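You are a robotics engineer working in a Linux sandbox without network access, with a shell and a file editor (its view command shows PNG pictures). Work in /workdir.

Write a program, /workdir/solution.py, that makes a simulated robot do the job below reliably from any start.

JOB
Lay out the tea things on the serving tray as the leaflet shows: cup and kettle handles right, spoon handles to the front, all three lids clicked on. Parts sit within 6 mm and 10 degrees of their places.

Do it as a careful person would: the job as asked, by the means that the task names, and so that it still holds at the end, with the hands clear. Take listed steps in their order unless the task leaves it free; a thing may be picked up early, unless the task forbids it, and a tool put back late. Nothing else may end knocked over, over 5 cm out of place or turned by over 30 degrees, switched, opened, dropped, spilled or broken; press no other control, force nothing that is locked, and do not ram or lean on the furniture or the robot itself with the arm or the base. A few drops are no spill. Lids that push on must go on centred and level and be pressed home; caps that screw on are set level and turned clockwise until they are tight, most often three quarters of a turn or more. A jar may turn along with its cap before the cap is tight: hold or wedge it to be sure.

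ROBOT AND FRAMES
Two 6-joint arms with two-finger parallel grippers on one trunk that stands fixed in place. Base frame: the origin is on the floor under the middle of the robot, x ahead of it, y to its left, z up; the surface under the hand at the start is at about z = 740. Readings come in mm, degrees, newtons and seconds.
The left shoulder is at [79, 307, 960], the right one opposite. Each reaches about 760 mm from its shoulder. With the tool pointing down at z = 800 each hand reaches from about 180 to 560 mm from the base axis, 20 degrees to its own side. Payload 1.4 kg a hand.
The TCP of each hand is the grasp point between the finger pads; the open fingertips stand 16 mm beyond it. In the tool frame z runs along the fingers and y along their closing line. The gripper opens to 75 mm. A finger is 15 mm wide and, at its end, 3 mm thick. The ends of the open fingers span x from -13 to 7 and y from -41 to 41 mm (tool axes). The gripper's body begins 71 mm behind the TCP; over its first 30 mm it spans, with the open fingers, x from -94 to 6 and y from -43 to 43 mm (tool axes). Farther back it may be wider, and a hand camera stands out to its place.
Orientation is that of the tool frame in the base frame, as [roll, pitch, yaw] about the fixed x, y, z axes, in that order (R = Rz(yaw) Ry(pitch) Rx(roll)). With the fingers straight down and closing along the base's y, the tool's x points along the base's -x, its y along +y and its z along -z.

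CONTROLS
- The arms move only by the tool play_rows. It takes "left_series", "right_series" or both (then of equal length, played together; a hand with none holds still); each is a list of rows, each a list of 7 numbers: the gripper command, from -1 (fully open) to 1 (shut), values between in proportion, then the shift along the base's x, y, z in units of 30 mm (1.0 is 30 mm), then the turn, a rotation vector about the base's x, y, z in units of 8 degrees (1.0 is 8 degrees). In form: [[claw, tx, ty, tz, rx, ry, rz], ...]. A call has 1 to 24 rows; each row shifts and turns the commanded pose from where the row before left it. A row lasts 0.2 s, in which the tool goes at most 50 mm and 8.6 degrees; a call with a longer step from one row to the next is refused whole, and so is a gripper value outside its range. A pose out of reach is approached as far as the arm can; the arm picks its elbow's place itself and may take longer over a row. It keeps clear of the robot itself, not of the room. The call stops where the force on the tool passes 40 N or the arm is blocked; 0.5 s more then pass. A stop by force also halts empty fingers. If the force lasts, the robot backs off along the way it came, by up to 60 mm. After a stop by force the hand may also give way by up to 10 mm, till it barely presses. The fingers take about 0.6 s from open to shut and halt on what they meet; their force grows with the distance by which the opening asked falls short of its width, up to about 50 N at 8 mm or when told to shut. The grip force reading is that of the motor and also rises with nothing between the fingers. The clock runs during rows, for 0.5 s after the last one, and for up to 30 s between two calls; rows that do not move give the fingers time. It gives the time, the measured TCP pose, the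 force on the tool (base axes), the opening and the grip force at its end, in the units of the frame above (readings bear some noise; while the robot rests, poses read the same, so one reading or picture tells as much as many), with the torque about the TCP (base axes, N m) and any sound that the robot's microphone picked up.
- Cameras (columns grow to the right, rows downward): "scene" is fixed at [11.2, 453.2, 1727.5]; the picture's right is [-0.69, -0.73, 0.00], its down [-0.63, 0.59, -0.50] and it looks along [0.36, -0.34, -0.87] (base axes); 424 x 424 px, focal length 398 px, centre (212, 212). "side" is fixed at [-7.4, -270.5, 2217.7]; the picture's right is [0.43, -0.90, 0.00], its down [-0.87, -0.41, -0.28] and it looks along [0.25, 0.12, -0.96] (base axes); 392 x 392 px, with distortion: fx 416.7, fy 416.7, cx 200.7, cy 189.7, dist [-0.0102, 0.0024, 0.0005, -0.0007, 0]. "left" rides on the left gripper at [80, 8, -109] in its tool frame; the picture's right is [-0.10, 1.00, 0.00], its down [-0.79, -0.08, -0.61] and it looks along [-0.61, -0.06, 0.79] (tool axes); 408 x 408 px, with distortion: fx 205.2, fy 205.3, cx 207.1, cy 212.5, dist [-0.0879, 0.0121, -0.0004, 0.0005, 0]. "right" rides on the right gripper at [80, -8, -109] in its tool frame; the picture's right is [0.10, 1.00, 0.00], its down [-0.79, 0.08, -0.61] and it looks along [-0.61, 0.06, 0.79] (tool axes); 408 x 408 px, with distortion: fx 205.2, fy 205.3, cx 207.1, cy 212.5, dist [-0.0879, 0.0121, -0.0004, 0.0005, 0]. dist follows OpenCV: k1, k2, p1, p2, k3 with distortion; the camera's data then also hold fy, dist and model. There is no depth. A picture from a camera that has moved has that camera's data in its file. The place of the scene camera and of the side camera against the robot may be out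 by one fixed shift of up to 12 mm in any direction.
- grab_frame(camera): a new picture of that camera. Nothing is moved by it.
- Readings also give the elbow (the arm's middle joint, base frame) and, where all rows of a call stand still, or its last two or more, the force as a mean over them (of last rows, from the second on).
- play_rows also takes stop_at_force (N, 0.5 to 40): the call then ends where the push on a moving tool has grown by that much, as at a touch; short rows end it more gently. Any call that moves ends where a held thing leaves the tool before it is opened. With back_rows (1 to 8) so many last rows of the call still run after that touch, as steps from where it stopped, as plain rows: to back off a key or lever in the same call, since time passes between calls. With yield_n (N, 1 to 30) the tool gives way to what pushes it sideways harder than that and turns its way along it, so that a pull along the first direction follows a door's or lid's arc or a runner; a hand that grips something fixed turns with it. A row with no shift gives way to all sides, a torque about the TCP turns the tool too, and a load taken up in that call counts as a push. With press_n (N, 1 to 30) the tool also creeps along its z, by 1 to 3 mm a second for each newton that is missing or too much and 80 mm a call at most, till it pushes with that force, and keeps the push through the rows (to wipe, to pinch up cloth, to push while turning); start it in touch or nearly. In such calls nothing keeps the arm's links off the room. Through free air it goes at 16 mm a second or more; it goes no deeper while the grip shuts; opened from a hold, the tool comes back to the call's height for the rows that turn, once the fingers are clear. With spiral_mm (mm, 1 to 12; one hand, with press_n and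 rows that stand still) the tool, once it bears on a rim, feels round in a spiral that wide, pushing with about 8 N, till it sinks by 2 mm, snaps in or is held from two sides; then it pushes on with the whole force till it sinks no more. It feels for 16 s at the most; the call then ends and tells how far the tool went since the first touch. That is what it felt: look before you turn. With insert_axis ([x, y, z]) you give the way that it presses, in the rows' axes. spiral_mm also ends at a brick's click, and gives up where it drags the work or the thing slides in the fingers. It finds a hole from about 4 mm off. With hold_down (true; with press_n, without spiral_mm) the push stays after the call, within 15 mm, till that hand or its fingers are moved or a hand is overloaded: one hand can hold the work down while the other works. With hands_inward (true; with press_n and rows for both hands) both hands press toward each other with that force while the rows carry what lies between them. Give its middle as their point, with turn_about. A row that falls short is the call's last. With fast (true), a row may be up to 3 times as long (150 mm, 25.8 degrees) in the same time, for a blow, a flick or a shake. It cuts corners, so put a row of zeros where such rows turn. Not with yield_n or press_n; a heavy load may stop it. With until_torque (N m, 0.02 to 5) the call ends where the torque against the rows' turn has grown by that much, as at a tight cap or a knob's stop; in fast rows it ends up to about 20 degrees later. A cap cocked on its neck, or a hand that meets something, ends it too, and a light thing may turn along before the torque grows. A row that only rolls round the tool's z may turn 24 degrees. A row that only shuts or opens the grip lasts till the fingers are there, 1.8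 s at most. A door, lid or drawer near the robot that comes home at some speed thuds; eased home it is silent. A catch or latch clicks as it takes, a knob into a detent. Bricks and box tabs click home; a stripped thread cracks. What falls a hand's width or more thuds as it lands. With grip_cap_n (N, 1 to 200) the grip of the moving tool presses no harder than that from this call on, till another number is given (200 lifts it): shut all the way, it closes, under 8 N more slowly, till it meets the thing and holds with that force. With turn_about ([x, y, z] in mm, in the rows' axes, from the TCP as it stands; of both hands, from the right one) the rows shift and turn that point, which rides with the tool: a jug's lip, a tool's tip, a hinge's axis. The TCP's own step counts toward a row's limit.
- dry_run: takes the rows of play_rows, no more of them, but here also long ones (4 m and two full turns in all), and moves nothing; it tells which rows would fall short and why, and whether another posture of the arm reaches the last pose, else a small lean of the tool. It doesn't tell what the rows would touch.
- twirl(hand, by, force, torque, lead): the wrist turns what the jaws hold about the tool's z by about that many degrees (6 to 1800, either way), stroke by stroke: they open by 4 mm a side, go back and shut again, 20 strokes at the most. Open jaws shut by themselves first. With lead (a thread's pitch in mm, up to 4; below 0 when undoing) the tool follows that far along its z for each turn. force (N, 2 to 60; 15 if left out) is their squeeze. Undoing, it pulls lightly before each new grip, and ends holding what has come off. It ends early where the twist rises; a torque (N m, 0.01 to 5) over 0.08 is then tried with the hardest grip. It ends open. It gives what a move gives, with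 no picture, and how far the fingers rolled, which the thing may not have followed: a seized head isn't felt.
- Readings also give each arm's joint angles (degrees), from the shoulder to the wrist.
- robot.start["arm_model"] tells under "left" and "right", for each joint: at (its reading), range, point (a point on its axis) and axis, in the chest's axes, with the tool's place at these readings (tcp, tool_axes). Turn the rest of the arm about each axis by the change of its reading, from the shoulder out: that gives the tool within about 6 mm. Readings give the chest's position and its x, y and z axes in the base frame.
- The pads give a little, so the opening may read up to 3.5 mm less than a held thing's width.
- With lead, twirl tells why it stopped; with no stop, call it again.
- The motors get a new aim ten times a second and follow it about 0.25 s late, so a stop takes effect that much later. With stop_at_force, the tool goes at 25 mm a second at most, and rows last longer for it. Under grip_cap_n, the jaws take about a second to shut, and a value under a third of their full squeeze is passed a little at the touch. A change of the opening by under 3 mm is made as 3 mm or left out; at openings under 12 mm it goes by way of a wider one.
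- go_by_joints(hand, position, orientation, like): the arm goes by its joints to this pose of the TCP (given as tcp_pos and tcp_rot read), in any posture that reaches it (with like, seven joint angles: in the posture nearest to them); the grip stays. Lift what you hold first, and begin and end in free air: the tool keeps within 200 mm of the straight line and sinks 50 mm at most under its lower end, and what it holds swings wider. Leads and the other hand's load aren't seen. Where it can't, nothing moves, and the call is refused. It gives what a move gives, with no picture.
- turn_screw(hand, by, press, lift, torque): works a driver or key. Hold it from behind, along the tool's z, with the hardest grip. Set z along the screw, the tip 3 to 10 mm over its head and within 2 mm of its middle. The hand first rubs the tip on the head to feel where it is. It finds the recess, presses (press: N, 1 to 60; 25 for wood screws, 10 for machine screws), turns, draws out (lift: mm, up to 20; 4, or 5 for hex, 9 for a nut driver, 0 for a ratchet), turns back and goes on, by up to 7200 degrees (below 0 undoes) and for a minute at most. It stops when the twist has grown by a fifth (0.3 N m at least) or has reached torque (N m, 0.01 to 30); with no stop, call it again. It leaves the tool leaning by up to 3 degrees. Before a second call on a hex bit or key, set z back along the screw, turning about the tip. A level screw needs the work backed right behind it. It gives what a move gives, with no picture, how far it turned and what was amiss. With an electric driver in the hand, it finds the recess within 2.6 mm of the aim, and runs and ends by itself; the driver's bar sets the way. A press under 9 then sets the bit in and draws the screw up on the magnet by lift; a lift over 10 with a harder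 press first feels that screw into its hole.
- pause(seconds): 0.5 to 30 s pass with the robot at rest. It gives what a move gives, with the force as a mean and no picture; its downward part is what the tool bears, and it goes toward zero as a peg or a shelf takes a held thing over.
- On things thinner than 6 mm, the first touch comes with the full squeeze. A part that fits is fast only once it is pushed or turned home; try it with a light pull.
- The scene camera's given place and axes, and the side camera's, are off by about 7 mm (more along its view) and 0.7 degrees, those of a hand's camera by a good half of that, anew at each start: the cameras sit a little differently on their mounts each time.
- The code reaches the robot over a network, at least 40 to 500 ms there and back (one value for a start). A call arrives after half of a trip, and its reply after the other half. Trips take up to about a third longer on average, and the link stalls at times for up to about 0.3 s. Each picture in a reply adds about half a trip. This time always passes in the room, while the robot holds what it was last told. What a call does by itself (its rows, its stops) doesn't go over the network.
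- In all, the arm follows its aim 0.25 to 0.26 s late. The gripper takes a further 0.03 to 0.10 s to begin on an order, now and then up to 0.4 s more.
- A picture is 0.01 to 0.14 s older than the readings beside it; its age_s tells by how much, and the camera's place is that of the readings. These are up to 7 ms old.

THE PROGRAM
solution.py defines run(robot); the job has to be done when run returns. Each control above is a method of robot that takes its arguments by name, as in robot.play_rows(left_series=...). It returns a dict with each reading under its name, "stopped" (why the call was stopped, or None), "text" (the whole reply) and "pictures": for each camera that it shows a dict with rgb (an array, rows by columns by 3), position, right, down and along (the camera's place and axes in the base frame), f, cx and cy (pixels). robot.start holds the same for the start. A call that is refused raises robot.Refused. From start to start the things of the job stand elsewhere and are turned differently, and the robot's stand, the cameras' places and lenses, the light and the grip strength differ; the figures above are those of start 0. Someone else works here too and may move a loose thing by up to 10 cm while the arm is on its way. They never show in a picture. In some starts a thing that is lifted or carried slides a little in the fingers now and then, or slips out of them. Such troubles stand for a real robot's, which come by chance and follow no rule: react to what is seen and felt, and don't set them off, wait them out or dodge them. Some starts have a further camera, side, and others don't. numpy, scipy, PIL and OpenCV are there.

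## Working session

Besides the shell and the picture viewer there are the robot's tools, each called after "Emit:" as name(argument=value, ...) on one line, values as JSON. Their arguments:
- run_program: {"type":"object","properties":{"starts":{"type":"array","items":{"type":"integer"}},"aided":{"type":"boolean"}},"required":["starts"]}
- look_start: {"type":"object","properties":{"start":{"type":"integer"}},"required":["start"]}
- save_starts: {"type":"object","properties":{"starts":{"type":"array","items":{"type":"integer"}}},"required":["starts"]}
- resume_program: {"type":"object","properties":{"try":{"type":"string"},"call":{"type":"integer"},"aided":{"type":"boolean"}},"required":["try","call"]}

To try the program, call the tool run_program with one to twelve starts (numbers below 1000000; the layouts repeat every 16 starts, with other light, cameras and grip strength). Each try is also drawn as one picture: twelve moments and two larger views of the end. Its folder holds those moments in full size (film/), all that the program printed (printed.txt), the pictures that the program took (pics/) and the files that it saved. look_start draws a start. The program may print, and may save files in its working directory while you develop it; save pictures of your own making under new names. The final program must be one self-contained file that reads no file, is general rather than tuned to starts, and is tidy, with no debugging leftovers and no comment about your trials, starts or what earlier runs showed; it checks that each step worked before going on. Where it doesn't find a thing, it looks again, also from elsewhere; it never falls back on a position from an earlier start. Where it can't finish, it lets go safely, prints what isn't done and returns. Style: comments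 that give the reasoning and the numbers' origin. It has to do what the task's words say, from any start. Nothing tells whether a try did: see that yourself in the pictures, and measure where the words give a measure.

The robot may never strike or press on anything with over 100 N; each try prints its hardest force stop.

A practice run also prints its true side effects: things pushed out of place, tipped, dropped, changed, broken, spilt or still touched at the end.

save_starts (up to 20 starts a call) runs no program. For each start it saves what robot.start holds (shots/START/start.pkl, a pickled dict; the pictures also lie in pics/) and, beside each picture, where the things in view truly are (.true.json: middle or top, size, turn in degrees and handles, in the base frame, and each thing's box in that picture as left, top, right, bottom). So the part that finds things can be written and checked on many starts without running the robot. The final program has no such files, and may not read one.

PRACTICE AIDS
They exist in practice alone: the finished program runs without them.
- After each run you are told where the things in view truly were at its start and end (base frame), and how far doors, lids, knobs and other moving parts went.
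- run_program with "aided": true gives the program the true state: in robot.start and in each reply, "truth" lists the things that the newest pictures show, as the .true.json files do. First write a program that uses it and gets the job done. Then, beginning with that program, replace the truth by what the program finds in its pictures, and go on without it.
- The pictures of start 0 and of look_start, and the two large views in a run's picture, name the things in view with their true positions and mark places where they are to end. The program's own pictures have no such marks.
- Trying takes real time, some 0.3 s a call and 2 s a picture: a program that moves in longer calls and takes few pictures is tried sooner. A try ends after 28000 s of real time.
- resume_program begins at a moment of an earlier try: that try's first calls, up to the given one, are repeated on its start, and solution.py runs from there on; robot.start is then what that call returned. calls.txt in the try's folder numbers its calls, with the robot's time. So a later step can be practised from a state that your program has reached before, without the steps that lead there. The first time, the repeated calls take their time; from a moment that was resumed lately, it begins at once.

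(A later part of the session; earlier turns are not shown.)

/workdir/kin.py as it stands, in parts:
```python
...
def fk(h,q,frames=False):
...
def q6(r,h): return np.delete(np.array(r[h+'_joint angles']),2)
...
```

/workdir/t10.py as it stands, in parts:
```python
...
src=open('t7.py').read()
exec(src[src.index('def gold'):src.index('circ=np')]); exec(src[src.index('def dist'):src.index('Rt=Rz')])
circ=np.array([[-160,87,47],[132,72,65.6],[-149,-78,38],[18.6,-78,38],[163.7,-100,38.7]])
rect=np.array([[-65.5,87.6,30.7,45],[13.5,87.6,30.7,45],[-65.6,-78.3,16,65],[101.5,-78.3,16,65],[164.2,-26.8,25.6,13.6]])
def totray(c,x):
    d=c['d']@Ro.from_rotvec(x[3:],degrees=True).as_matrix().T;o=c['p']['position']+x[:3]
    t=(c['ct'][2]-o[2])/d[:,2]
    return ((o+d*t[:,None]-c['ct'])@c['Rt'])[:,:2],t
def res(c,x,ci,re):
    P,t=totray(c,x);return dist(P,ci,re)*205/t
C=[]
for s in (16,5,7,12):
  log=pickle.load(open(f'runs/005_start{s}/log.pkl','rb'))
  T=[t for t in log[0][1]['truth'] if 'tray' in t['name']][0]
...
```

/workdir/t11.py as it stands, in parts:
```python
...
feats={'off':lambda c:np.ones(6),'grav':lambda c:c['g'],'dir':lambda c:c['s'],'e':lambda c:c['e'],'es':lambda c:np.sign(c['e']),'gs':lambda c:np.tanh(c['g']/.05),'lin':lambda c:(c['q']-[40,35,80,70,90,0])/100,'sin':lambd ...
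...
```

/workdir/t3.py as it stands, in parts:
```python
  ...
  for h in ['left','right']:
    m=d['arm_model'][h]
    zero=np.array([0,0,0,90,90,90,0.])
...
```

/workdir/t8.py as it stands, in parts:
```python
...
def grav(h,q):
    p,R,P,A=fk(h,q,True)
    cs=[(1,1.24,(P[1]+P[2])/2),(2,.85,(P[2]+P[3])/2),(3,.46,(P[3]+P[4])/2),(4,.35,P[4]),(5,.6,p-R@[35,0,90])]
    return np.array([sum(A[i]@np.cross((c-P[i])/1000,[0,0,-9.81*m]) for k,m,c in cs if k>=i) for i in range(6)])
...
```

```bash
cd /workdir; cat > t12.py <<'E'
from t11 import *
src=open('t10.py').read();s7=open('t7.py').read();exec(s7[s7.index('def dist'):s7.index('Rt=Rz')]);exec(src[src.index('def totray'):src.index('C=[]')])
circ=np.array([[-160.1,87.2,46.9],[132.4,72.,65.6],[-149.2,-77.9,37.9],[18.6,-77.9,38.],[163.8,-99.8,38.7]])
rect=np.array([[-65.6,87.3,30.5,44.8],[13.4,87.3,30.6,44.8],[-65.6,-78.4,15.9,65.1],[101.5,-78.3,15.9,65.],[164.1,-26.8,25.7,13.5]])
for c in C:
    r0=res(c,c['x'],circ,rect);m=abs(r0)<1
    J=np.array([(res(c,c['x']+np.eye(6)[i]*1e-3,circ,rect)-r0)/1e-3 for i in range(6)]).T[m]
    J=J[abs(J).max(1)<20]
    cov=np.linalg.inv(J.T@J)*.3**2*25+c['J']@np.diag(np.array([.03,.03,.03,.05,.05,.05])**2)@c['J'].T
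    c['W']=np.linalg.cholesky(np.linalg.inv(cov)).T
    p0,R0,P,A=fk(c['h'],c['q'],True);cp=p0+R0@c['mp']
    u=lambda v:v/np.linalg.norm(v)
    c['X']={'base':np.vstack([np.eye(3),np.zeros((3,3))]),'tilt':np.array([np.r_[np.cross(a,cp-P[0])*np.pi/180,a] for a in np.eye(3)[:2]]).T,
      'len':np.array([np.r_[u(P[i+1]-P[i]),0,0,0] for i in range(4)]).T,'f':np.r_[c['tR'][:,2]*(c['tp'][2]-745)/100,0,0,0][:,None],
      'skew':np.array([np.r_[np.cross(a,cp-P[i])*np.pi/180,a] for i in (1,2,3) for a in (u(P[i+1]-P[i]),np.cross(A[i],u(P[i+1]-P[i])))]).T}
def fit(shared,per,ex=(),show=False,tp=0,zp=0):
    n=6+6*len(per)+sum(C[0]['X'][e].shape[1] for e in ex);N=2+6*len(shared)+4*(3+2*n);A=[];Y=[];pr=np.ones(N)*.1
    for c in C:
        a=np.zeros((6,N));d=c['tp']-c['ct'];a[2,0]=-1;a[:3,1]=-d/100
        for i,f in enumerate(shared): a[:,2+6*i:8+6*i]=c['J']*feats[f](c)
        o=2+6*len(shared)+S.index(c['st'])*(3+2*n)
        if tp: pr[o:o+3]=3
        a[0,o]=a[1,o+1]=-1;a[:3,o+2]=-np.cross([0,0,1],d)*np.pi/180;a[5,o+2]=-1
        o+=3+n*(c['h']=='left');a[:3,o:o+3]=c['R0'];a[3:,o+3:o+6]=c['R0']
        for i,f in enumerate(per): a[:,o+6+6*i:o+12+6*i]=c['J']*feats[f](c)
        o+=6+6*len(per)
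        for e in ex: k=c['X'][e].shape[1];a[:,o:o+k]=c['X'][e];o+=k
        A.append(c['W']@a);Y.append(c['W']@c['y'])
    A=np.vstack(A);Y=np.concatenate(Y);x=np.linalg.solve(A.T@A+np.diag(pr**2),A.T@Y)
    r=(Y-A@x);print(shared,per,ex,tp,round(r@r),x[:2],x[2+6*len(shared):].reshape(4,-1)[:,:3].ravel().round(1))
    if show:
        print(x[2:2+6*len(shared)].reshape(-1,6));print(x[2+6*len(shared):].reshape(4,-1)[:,3:].reshape(8,-1))
    return x
sh=['grav','e']
fit(['grav'],['off']);fit(['grav','es'],['off']);fit(sh+['es','gs'],['off']);fit(sh,['off'],tp=1);fit(sh,['off','grav']);fit(sh,['off','lin']);fit(sh,['off','sin','cos'])
for e in ('base','tilt','len','f','skew'): fit(sh,['off'],[e])
x=fit(sh,['off'],show=True)
for k,s in enumerate(S):
    log=pickle.load(open(f'runs/005_start{s}/log.pkl','rb'));r=[r for t,r in log if t=='touch'][1];q=q6(r,'right')
    y=x[14:].reshape(4,-1)[k,3:15];p,R=fk('right',q+y[6:]+x[2:8]*grav('right',q));print(s,r['right_tcp_pos'],p,min((p+R@[a,0,16])[2] for a in(-3,3)))
fit(sh,['off'],['base'],show=True,tp=1)
E
python3 t12.py
```

```text
[ 0.02  0.02 -0.05  0.03  0.01  0.01] [0.08 0.12 0.19 0.12 0.05 0.11]
['grav'] ['off'] () 0 4508 [ 9.11 -1.12] [ 2.3  2.   1.   8.9 -1.6 -0.5  4.2 -2.6  0.2  2.4 -6.7 -1.4]
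['grav', 'es'] ['off'] () 0 2923 [ 9.29 -0.89] [ 2.3  2.2  1.1  8.4 -1.5 -0.4  4.3 -2.6  0.2  2.5 -7.2 -1.4]
['grav', 'e', 'es', 'gs'] ['off'] () 0 2444 [ 9.05 -0.85] [ 2.2  2.   1.1  8.7 -1.6 -0.4  4.4 -2.9  0.2  2.7 -7.5 -1.4]
['grav', 'e'] ['off'] () 1 2956 [ 9.45 -1.03] [ 0.7  1.3  1.1  5.1 -0.8 -0.3  2.4 -1.8  0.3  1.2 -4.6 -1.1]
['grav', 'e'] ['off', 'grav'] () 0 2224 [ 8.67 -0.91] [ 2.6  1.6  1.   9.1 -1.3 -0.5  3.6 -2.4  0.2  1.9 -6.9 -1.4]
['grav', 'e'] ['off', 'lin'] () 0 2215 [ 9.   -0.74] [ 2.8  1.8  1.1  9.7 -0.2 -0.4  3.6 -2.5  0.2  2.3 -7.7 -1.5]
['grav', 'e'] ['off', 'sin', 'cos'] () 0 2034 [10.69 -0.74] [ 3.   1.3  1.   9.8 -0.1 -0.4  3.6 -2.8  0.2  2.3 -8.  -1.5]
['grav', 'e'] ['off'] ['base'] 0 2300 [ 8.19 -0.96] [ 2.  -2.7 -0.2  5.6  1.4  0.4  2.3 -1.7  0.2 -2.5  3.3  0.9]
['grav', 'e'] ['off'] ['tilt'] 0 994 [ 8.88 -1.21] [ 2.3  1.7  1.   8.4 -2.3 -0.4  3.9 -3.5  0.1  3.  -8.6 -1.7]
['grav', 'e'] ['off'] ['len'] 0 2244 [ 6.63 -0.75] [ 2.7  1.7  1.1 10.  -1.2 -0.5  3.9 -2.3  0.2  1.4 -8.3 -1.5]
['grav', 'e'] ['off'] ['f'] 0 2487 [ 8.06 -0.75] [ 2.1  2.1  1.2  8.9 -1.6 -0.5  4.4 -2.7  0.2  2.8 -7.2 -1.4]
['grav', 'e'] ['off'] ['skew'] 0 2163 [ 8.78 -1.  ] [ 1.5  1.7  1.   7.8 -2.6 -0.5  4.  -2.9  0.2  2.3 -7.5 -1.3]
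['grav', 'e'] ['off'] () 0 2576 [ 8.94 -0.86] [ 2.1  2.1  1.1  8.7 -1.6 -0.5  4.2 -2.7  0.2  2.6 -7.4 -1.4]
[[ 0.    0.08 -0.01  0.59 -0.5  -1.01]
 [-0.6  -0.06 -0.01 -0.07 -0.15 -0.1 ]]
[[ 0.14 -0.64 -1.79  0.08 -0.34  0.01  0.92 -0.78  0.01 -1.16  0.37 -1.36]
 [ 2.51 -0.88 -2.15  0.15  0.2  -0.2  -0.01 -0.93  0.22  0.72  2.41  2.45]
 [-4.64  0.05  0.74 -0.03 -0.52 -0.32 -0.58 -0.32 -0.86 -0.35 -0.67 -0.86]
 [ 0.03 -0.69 -1.58 -0.1  -0.2  -1.13  1.07 -0.73 -0.11 -2.47  3.06  2.63]
 [ 1.85 -0.02  1.67  0.39 -0.03 -0.38 -0.7  -0.81 -0.11  0.09 -0.9  -0.16]
 [ 0.67  0.01  0.94  0.01 -0.19 -0.71  0.   -0.97  0.46 -1.22  0.31  0.79]
 [-1.82  1.29 -0.54 -0.14  0.2  -0.76 -1.06 -0.39 -0.1   2.29  1.09  1.78]
 [ 3.11  1.62 -4.49  0.35  0.08 -1.39  0.81 -0.88  0.3  -1.22 -0.85 -1.67]]
16 [319.8, -10.3, 763.9] [319.61  -4.06 763.2 ] 747.0957242306571
5 [319.8, -22.5, 763.7] [325.21 -20.38 763.36] 747.2927621591595
7 [361.7, -21.5, 763.6] [364.17 -23.   764.66] 748.6118909928405
12 [332.9, -352.6, 758.7] [ 321.81 -357.46  758.23] 741.9696238237349
['grav', 'e'] ['off'] ['base'] 1 2303 [ 8.19 -0.96] [ 0.  -0.   0.   0.   0.   0.   0.  -0.   0.1 -0.   0.   0.1]
[[ 0.    0.09  0.04  0.59 -0.38 -1.16]
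 [-0.61 -0.05 -0.02 -0.07 -0.15 -0.11]]
[[  0.02  -0.66  -1.45   0.09  -0.33  -0.01  -0.31  -1.05   0.15  -1.32   0.36  -1.44  -8.66   4.36  -0.39]
 [  2.54  -0.83  -2.67   0.14   0.19  -0.19   1.    -1.16  -0.01   0.89   2.42   2.35   2.79   2.03  -2.55]
 [ -4.83   0.03   0.58  -0.01  -0.51  -0.39  -0.3   -0.78  -0.51  -0.52  -0.67  -1.    -5.78   1.77  -1.22]
 [ -0.1   -0.66  -2.08  -0.1   -0.22  -1.05   0.32  -1.     0.12  -2.7    3.1    2.47 -11.41  -2.87  -0.86]
 [  1.81  -0.03   0.95   0.36  -0.03  -0.3   -0.73  -1.1   -0.48   0.38  -0.9   -0.12  -4.25   3.16  -3.73]
 [  0.72  -0.02   1.97   0.01  -0.21  -0.74   0.26  -1.01   0.56  -1.56   0.32   0.87  -2.92   3.96   1.59]
 [ -1.98   1.27  -1.15  -0.15   0.25  -0.66   0.62  -0.83  -0.47   2.71   1.08   1.83  10.39  -0.91  -4.87]
 [  3.11   1.53  -3.41   0.33   0.09  -1.36  -0.61  -0.79   0.74  -2.    -0.85  -1.53  -6.58  -0.51   3.83]]
```

```bash
cd /workdir; python3 - <<'E'
s=open('t12.py').read()
s=s[:s.index("sh=['grav','e']")]
s+='''
sh=['grav','e']
for ex in (['tilt','base'],['tilt','base','len'],['tilt','base','skew'],['tilt','base','f']): fit(sh,['off'],ex,tp=1)
for per in (['grav'],['lin'],['e'],['sin','cos']): fit(sh,['off']+per,['tilt','base'],tp=1)
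for s2 in (['es'],['gs'],['dir'],['lin'],['off']): fit(sh+s2,['off'],['tilt','base'],tp=1)
fit(sh+['gs','es'],['off'],['tilt','base'],tp=1,show=True)
'''
open('t13.py','w').write(s)
E
python3 t13.py | cut -c1-150
```

```text
[ 0.02  0.02 -0.05  0.03  0.01  0.01] [0.08 0.12 0.19 0.12 0.05 0.11]
['grav', 'e'] ['off'] ['tilt', 'base'] 1 846 [ 7.63 -1.16] [ 0.  -0.   0.   0.  -0.  -0.1  0.  -0.   0.1 -0.   0.  -0. ]
['grav', 'e'] ['off'] ['tilt', 'base', 'len'] 1 780 [10.86 -2.72] [-0.  -0.   0.1  0.  -0.  -0.  -0.  -0.   0.1 -0.  -0.  -0. ]
['grav', 'e'] ['off'] ['tilt', 'base', 'skew'] 1 806 [ 7.66 -1.17] [ 0.  -0.   0.1  0.   0.   0.   0.  -0.   0.1 -0.   0.  -0. ]
['grav', 'e'] ['off'] ['tilt', 'base', 'f'] 1 831 [ 7.26 -1.09] [ 0.  -0.   0.1  0.  -0.  -0.1  0.  -0.   0.1 -0.   0.  -0. ]
['grav', 'e'] ['off', 'grav'] ['tilt', 'base'] 1 807 [ 7.62 -1.15] [ 0.  -0.   0.1  0.  -0.  -0.1  0.  -0.   0.1 -0.   0.  -0. ]
['grav', 'e'] ['off', 'lin'] ['tilt', 'base'] 1 780 [ 8.28 -1.33] [ 0.  -0.   0.1  0.  -0.  -0.   0.  -0.   0.1 -0.   0.  -0. ]
['grav', 'e'] ['off', 'e'] ['tilt', 'base'] 1 798 [ 7.6  -1.16] [ 0.  -0.   0.1  0.  -0.  -0.1  0.  -0.   0.1 -0.   0.  -0. ]
['grav', 'e'] ['off', 'sin', 'cos'] ['tilt', 'base'] 1 707 [ 8.6  -1.25] [ 0.  -0.   0.1  0.  -0.  -0.   0.  -0.   0.1 -0.   0.  -0. ]
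['grav', 'e', 'es'] ['off'] ['tilt', 'base'] 1 829 [ 7.73 -1.14] [ 0.  -0.   0.   0.  -0.  -0.1  0.  -0.   0.1 -0.   0.  -0. ]
['grav', 'e', 'gs'] ['off'] ['tilt', 'base'] 1 780 [ 7.62 -1.17] [ 0.  -0.   0.1  0.  -0.  -0.1  0.  -0.   0.1 -0.   0.  -0. ]
['grav', 'e', 'dir'] ['off'] ['tilt', 'base'] 1 835 [ 7.79 -1.17] [ 0.  -0.   0.   0.  -0.  -0.1  0.  -0.   0.1 -0.   0.  -0. ]
['grav', 'e', 'lin'] ['off'] ['tilt', 'base'] 1 838 [ 7.55 -1.28] [ 0.  -0.   0.   0.  -0.  -0.1  0.  -0.   0.1 -0.   0.  -0. ]
['grav', 'e', 'off'] ['off'] ['tilt', 'base'] 1 846 [ 7.63 -1.16] [ 0.  -0.   0.   0.  -0.  -0.1  0.  -0.   0.1 -0.   0.  -0. ]
['grav', 'e', 'gs', 'es'] ['off'] ['tilt', 'base'] 1 763 [ 7.72 -1.15] [ 0.  -0.   0.1  0.  -0.  -0.1  0.  -0.   0.1 -0.   0.  -0. ]
[[ 0.    0.06 -0.01  0.53  0.05  3.85]
 [-0.53 -0.04 -0.01 -0.   -0.16 -0.11]
 [ 0.    0.02  0.07  0.05  0.09 -0.15]
 [-0.02 -0.01 -0.01 -0.04 -0.    0.01]]
[[  0.05  -0.67  -0.15   0.09  -0.32   0.09  -0.13  -0.14   0.24  -1.49   0.04  -1.37   0.04  -0.69  -8.3    2.95   0.84]
 [  2.46  -0.89  -0.95   0.14   0.2   -0.15   0.99   0.09  -0.1    0.83   2.46   2.42  -0.52  -0.53   1.85   2.7   -1.25]
 [ -4.83  -0.     1.99  -0.    -0.45  -0.3   -0.36  -0.46  -0.21  -0.78  -0.87  -0.98  -0.18  -0.24  -6.37   1.95   0.53]
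 [ -0.18  -0.65  -0.6   -0.08  -0.18  -1.2    0.71   0.15   0.13  -2.64   2.61   2.57  -0.07  -1.21 -10.3   -0.47  -1.38]
 [  2.02  -0.04   2.58   0.36  -0.02  -0.23  -0.56  -0.41  -0.26   0.17  -1.12  -0.04  -0.05  -0.52  -3.89   2.02  -2.06]
 [  0.98   0.07   2.96   0.04  -0.3   -0.86   0.29   0.21   0.19  -1.14  -0.02   0.85  -0.11  -1.18  -3.96   4.58  -1.02]
 [ -1.89   1.3   -0.09  -0.15   0.24  -0.59   0.59   0.13  -0.22   2.58   0.67   1.96   0.2   -0.88  10.25  -0.92  -4.53]
 [  2.9    1.61  -2.16   0.36   0.1   -1.41  -0.57   0.45   0.31  -1.56  -1.19  -1.68   0.06  -1.22  -7.89   0.25   1.16]]
```

```bash
cd /workdir; cat > t14.py <<'E'
from geo import *
ims=[]
for s,i in ((16,4),(16,2),(16,5),(5,4),(5,2),(5,5)):
    log=pickle.load(open(f'runs/005_start{s}/log.pkl','rb'))
    p=[r for t,r in log if t=='gpic'][i]['pictures']['right']
    a=(p['rgb'][150:400,40:360]/255.)**.6*255
    ims.append(cv2.resize(a.astype(np.uint8),None,fx=1.65,fy=1.65,interpolation=cv2.INTER_CUBIC))
cv2.imwrite('v/a.png',np.vstack([np.hstack(ims[:3]),np.hstack(ims[3:])])[...,::-1])
E
python3 t14.py; python3 -c "
import cv2,glob
for f in sorted(glob.glob('/workdir/runs/005_start5/film/*'))[-2:]+['/workdir/runs/005_start5/film.png']: print(f,cv2.imread(f).shape)"
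```

```text
/workdir/runs/005_start5/film/10_218s.png (400, 640, 3)
/workdir/runs/005_start5/film/11_248s.png (400, 640, 3)
/workdir/runs/005_start5/film.png (1000, 1280, 3)
```

View /workdir/v/a.png

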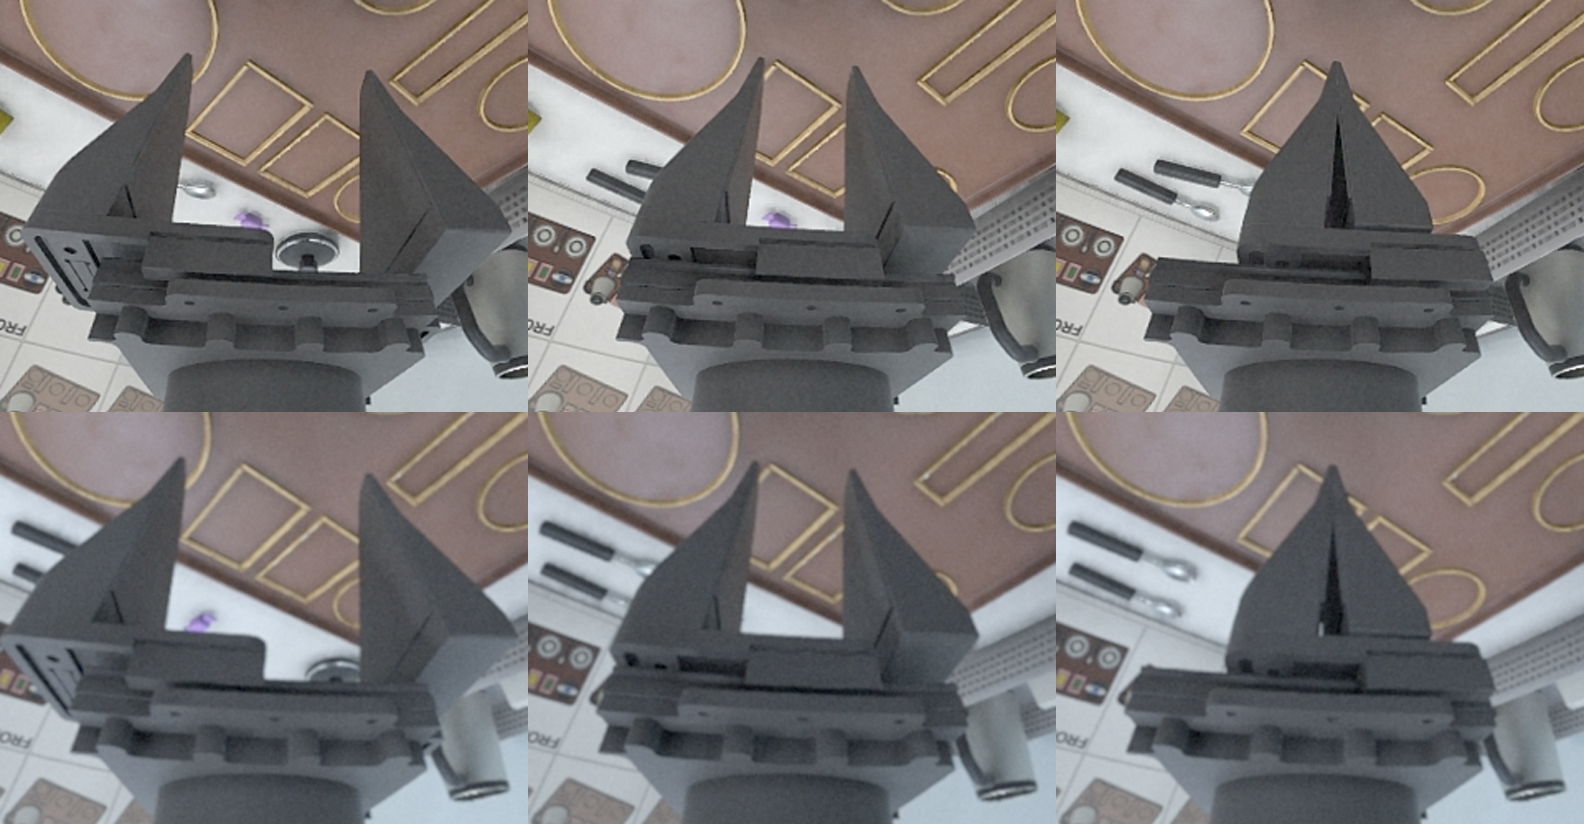

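View /workdir/runs/005_start5/film.png

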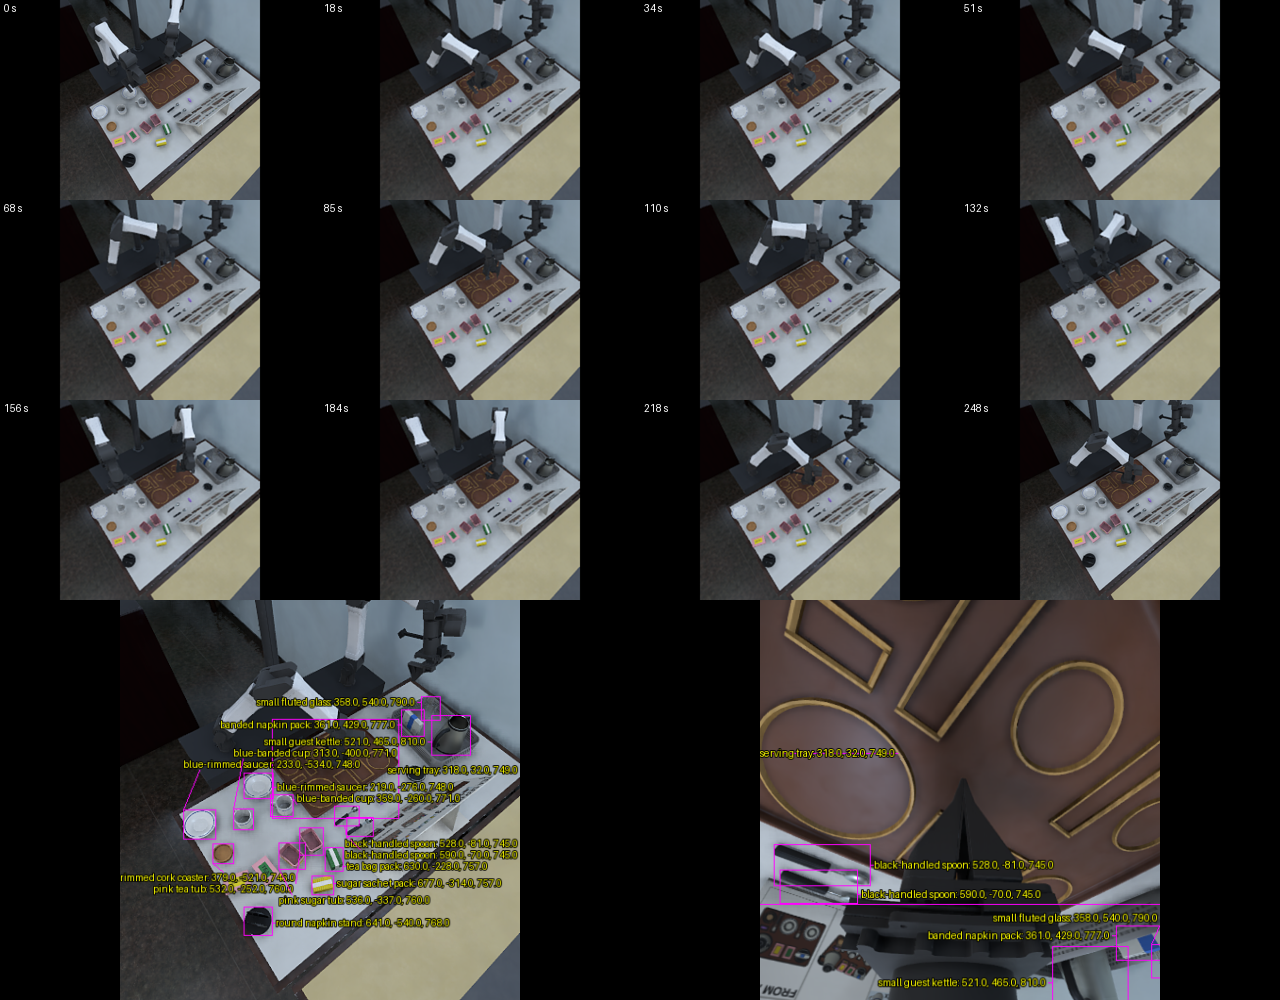

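```bash
cd /workdir; mkdir -p src; cat > src/p1_kin.py <<'E'
import numpy as np
import cv2
from scipy.optimize import least_squares
from scipy.spatial.transform import Rotation

cv2.setNumThreads(1)

# ----------------------------------------------------------------------------------------------
# Poses: 4 x 4 matrices in mm, angles in degrees. Most helpers also take stacks of them.
# ----------------------------------------------------------------------------------------------


def turn(axis, deg):
    """Rotation about the x (0), y (1) or z (2) axis."""
    a = np.radians(np.asarray(deg, float))
    T = np.zeros(a.shape + (4, 4))
    i, j = (axis + 1) % 3, (axis + 2) % 3
    T[..., axis, axis] = T[..., 3, 3] = 1
    T[..., i, i] = T[..., j, j] = np.cos(a)
    T[..., j, i] = np.sin(a)
    T[..., i, j] = -T[..., j, i]
    return T


def shift(x=0.0, y=0.0, z=0.0):
    T = np.eye(4)
    T[:3, 3] = x, y, z
    return T


def stood(x, y, z, yaw):
    """Pose of something that stands upright at x, y, z."""
    return shift(x, y, z) @ turn(2, yaw)


def nudge(v):
    """Pose made of a shift v[:3] and a rotation vector v[3:]."""
    T = shift(*v[:3])
    T[:3, :3] = cv2.Rodrigues(np.radians(np.asarray(v[3:], float)))[0]
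    return T


def inv(T):
    out = np.zeros_like(T)
    out[..., :3, :3] = np.swapaxes(T[..., :3, :3], -1, -2)
    out[..., :3, 3] = -np.einsum("...ji,...j->...i", T[..., :3, :3], T[..., :3, 3])
    out[..., 3, 3] = 1
    return out


def apply(T, points):
    return np.asarray(points, float) @ np.swapaxes(T[..., :3, :3], -1, -2) + (
        T[..., None, :3, 3] if T.ndim > 2 else T[:3, 3])


def between(A, B):
    """Shift and rotation vector, in the outer frame's axes, that lead from pose A to pose B."""
    R = B[:3, :3] @ A[:3, :3].T
    return np.r_[B[:3, 3] - A[:3, 3], Rotation.from_matrix(R).as_rotvec(degrees=True)]


def yaw_of(T):
    return np.degrees(np.arctan2(T[..., 1, 0] - T[..., 0, 1], T[..., 0, 0] + T[..., 1, 1]))


def tilt_of(T):
    return np.degrees(np.arccos(np.clip(T[..., 2, 2], -1, 1)))


def wrap(deg, period=360.0):
    return (deg + period / 2) % period - period / 2


def norm(v):
    return np.linalg.norm(v, axis=-1)


def unit(v):
    return v / np.maximum(norm(v)[..., None], 1e-9)


# ----------------------------------------------------------------------------------------------
# Kinematics. Lengths and ranges are those of robot.start["arm_model"], less its idle third joint.
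# Angles are kept in the right arm's sense; the left arm counts three of its joints the other way.
# ----------------------------------------------------------------------------------------------

HANDS = ("right", "left")
BASE = {"left": np.array([60.0, 300.0, 960.0]), "right": np.array([60.0, -300.0, 960.0])}
SENSE = {"left": np.array([-1, 1, 1, 1, -1, -1]), "right": np.ones(6)}
STRAIGHT = np.array([0, 0, 90, 90, 90, 0])   # readings with the upper arm upright, the tool down
Q_MIN = np.array([-148, -88, -76.2, -178, -88, -118])
Q_MAX = np.array([148, 118, 85, -2, 88, 118])
SHOULDER, UPPER_ARM, FOREARM, WRIST = 20.0, 264.0, (245.0, 60.0), 74.0
DOWN = np.diag([-1.0, 1.0, -1.0, 1.0])       # the tool with its fingers straight down
FLANGE = shift(-44.0, 0, -166.3) @ DOWN      # the TCP, from where the last two axes cross


def links(hand, q):
    """Frames of the six joints and of the TCP."""
    q = np.asarray(q, float)
    steps = ((shift(*BASE[hand]), 2, 1), (shift(SHOULDER), 1, 1), (shift(z=UPPER_ARM), 1, 1),
             (shift(FOREARM[0], 0, FOREARM[1]), 1, 1), (shift(z=-WRIST), 0, -1), (np.eye(4), 2, -1))
    frames, T = [], np.eye(4)
    for j, (offset, axis, sign) in enumerate(steps):
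        T = T @ offset @ turn(axis, sign * q[..., j])
        frames.append(T)
    return frames + [T @ FLANGE]


def forward(hand, q):
    return links(hand, q)[-1]


def inverse(hand, T):
    """Joint angles, elbow up, for TCP poses; NaN where the arm is too short."""
    W = T @ inv(FLANGE)
    w = W[..., :3, 3] - BASE[hand]
    swing = np.degrees(np.arctan2(w[..., 1], w[..., 0]))
    L = turn(2, -swing) @ W
    pitch = np.degrees(np.arctan2(L[..., 0, 2], L[..., 2, 2]))
    side = np.degrees(np.arcsin(np.clip(L[..., 1, 2], -1, 1)))
    roll = -yaw_of(turn(0, side) @ turn(1, -pitch) @ L)
    out = np.hypot(w[..., 0], w[..., 1]) - SHOULDER + WRIST * np.sin(np.radians(pitch))
    up = w[..., 2] + WRIST * np.cos(np.radians(pitch))
    fore = np.hypot(*FOREARM)
    c = (out ** 2 + up ** 2 - UPPER_ARM ** 2 - fore ** 2) / (2 * UPPER_ARM * fore)
    bend = np.arccos(np.where(abs(c) < 1, c, np.nan))
    lean = np.degrees(np.arctan2(out, up)
                      - np.arctan2(fore * np.sin(bend), UPPER_ARM + fore * np.cos(bend)))
    elbow = np.degrees(bend - np.arctan2(FOREARM[0], FOREARM[1]))
    return np.stack([swing, lean, elbow, pitch - lean - elbow, side, roll], -1)


def leeway(q):
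    """Degrees left to the nearest joint limit (negative where there is no solution)."""
    return np.nan_to_num(np.minimum(q - Q_MIN, Q_MAX - q).min(-1), nan=-99.0)


def jacobian(hand, q):
    """Shift (mm) and turn (degrees) of the TCP for one degree of each joint."""
    F = links(hand, q)
    axes = np.array([F[0][:3, 2], F[1][:3, 1], F[2][:3, 1], F[3][:3, 1], -F[4][:3, 0],
                     -F[5][:3, 2]])
    arms = F[6][:3, 3] - np.array([f[:3, 3] for f in F[:6]])
    return np.c_[np.radians(np.cross(axes, arms)), axes].T


def tool(heading=0.0, tilt=0.0, roll=0.0):
    """The tool leaning by tilt so that its fingers point toward heading."""
    return turn(2, heading) @ turn(1, -np.asarray(tilt)) @ turn(2, roll) @ DOWN
E
cat > t15.py <<'E'
exec(open('src/p1_kin.py').read())
import pickle
np.set_printoptions(precision=3,suppress=True,linewidth=200)
log=pickle.load(open('runs/005_start16/log.pkl','rb'))
def qr(r,h): return (np.delete(r[h+'_joint angles'],2)-STRAIGHT)*SENSE[h]
def Tr(r,h):
    T=shift(*r[h+'_tcp_pos']);T[:3,:3]=Rotation.from_euler('xyz',r[h+'_tcp_rot'],degrees=True).as_matrix();return T
for h in HANDS:
    D=[];M=[]
    for s in (16,5,7,12):
      log=pickle.load(open(f'runs/005_start{s}/log.pkl','rb'))
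      for i,(t,r) in enumerate(log):
        if t=='pre' and r['h']==h:
            q=qr(r,h);D.append(np.r_[between(forward(h,q),Tr(r,h)),inverse(h,forward(h,q))-q])
            p=log[i+1][1]['pictures'][h];C=shift(*p['position']);C[:3,:3]=np.c_[p['right'],p['down'],p['along']];M.append(inv(Tr(r,h))@C)
    print(np.mean(D,0),np.std(D,0));print(np.median(M,0)[:3].round(5).tolist(),np.std(M,0)[:3,3])
log=pickle.load(open('runs/005_start16/log.pkl','rb'))
A=[];B=[]
for t,r in log:
    if t in('step2',) or (t=='pre' and r['h']=='right'):
        q=qr(r,'right');J=jacobian('right',q);J[:3]*=180/np.pi/1000
        A.append(r['qc']-STRAIGHT-q);B.append(-J.T@np.r_[r['right_contact_force'],r['right_torque']])
A=np.array(A);B=np.array(B)
for sl in (slice(0,17),slice(17,None)): print((A*B)[sl].sum(0)/(A*A)[sl].sum(0)*180/np.pi,[round(np.corrcoef(A[sl,j],B[sl,j])[0,1],2) for j in range(6)])
for t,r in log:
    if t=='press':
        q=qr(r,'right');J=jacobian('right',q);J[:3]*=180/np.pi/1000
        print(r['qc']-STRAIGHT-q,-J.T@np.r_[r['right_contact_force'],r['right_torque']])
E
python3 t15.py | awk 'NR<8 || NR%3==0'
```

```text
[-0.001  0.019  0.019 -0.004 -0.003  0.008  0.    -0.     0.    -0.     0.     0.   ] [0.233 0.233 0.267 0.05  0.046 0.055 0.    0.    0.    0.    0.    0.   ]
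[[0.09697, -0.78699, -0.60928, 80.11436], [0.9953, 0.07663, 0.05933, -7.87368], [0.00015, -0.61216, 0.79075, -109.49237]] [0.335 0.295 0.178]
[ 0.007 -0.013  0.01   0.002 -0.006  0.     0.     0.    -0.     0.     0.     0.   ] [0.232 0.234 0.211 0.047 0.048 0.053 0.    0.    0.    0.    0.    0.   ]
[[-0.09787, -0.7871, -0.60903, 79.91146], [0.99519, -0.07741, -0.06005, 7.88159], [-0.0, -0.61203, 0.79086, -110.02536]] [0.595 0.511 0.232]
[  5.416 -24.286  96.115 -94.451  -2.832  12.533] [np.float64(0.14), np.float64(-0.86), np.float64(0.96), np.float64(-0.78), np.float64(-0.34), np.float64(0.87)]
[ 20.273 -19.295 109.979 -43.241   2.112  -2.953] [np.float64(0.28), np.float64(-0.51), np.float64(0.91), np.float64(-0.44), np.float64(0.23), np.float64(-0.2)]
[-0.252  0.783  0.629 -0.712  0.6    0.348] [-0.156  0.688  0.45  -0.037  0.184  0.006]
[-0.252  1.374  0.578 -0.452  0.6    0.348] [-0.166  0.837  0.405 -0.13   0.171  0.01 ]
[-0.252  1.298  0.647 -0.545  0.6    0.248] [-0.006  0.621  0.595  0.187  0.042  0.016]
[-0.252  2.831  1.017 -2.648  0.6    0.248] [-0.377  2.855  0.692 -0.938  0.231 -0.017]
[-0.252  4.769  1.187 -4.755  0.6    0.248] [ 0.217  5.167  1.303 -1.587  0.069  0.067]
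[-0.152  0.898  0.747 -0.445  0.6    0.248] [-0.098  1.498  0.699 -0.133  0.085  0.033]
```

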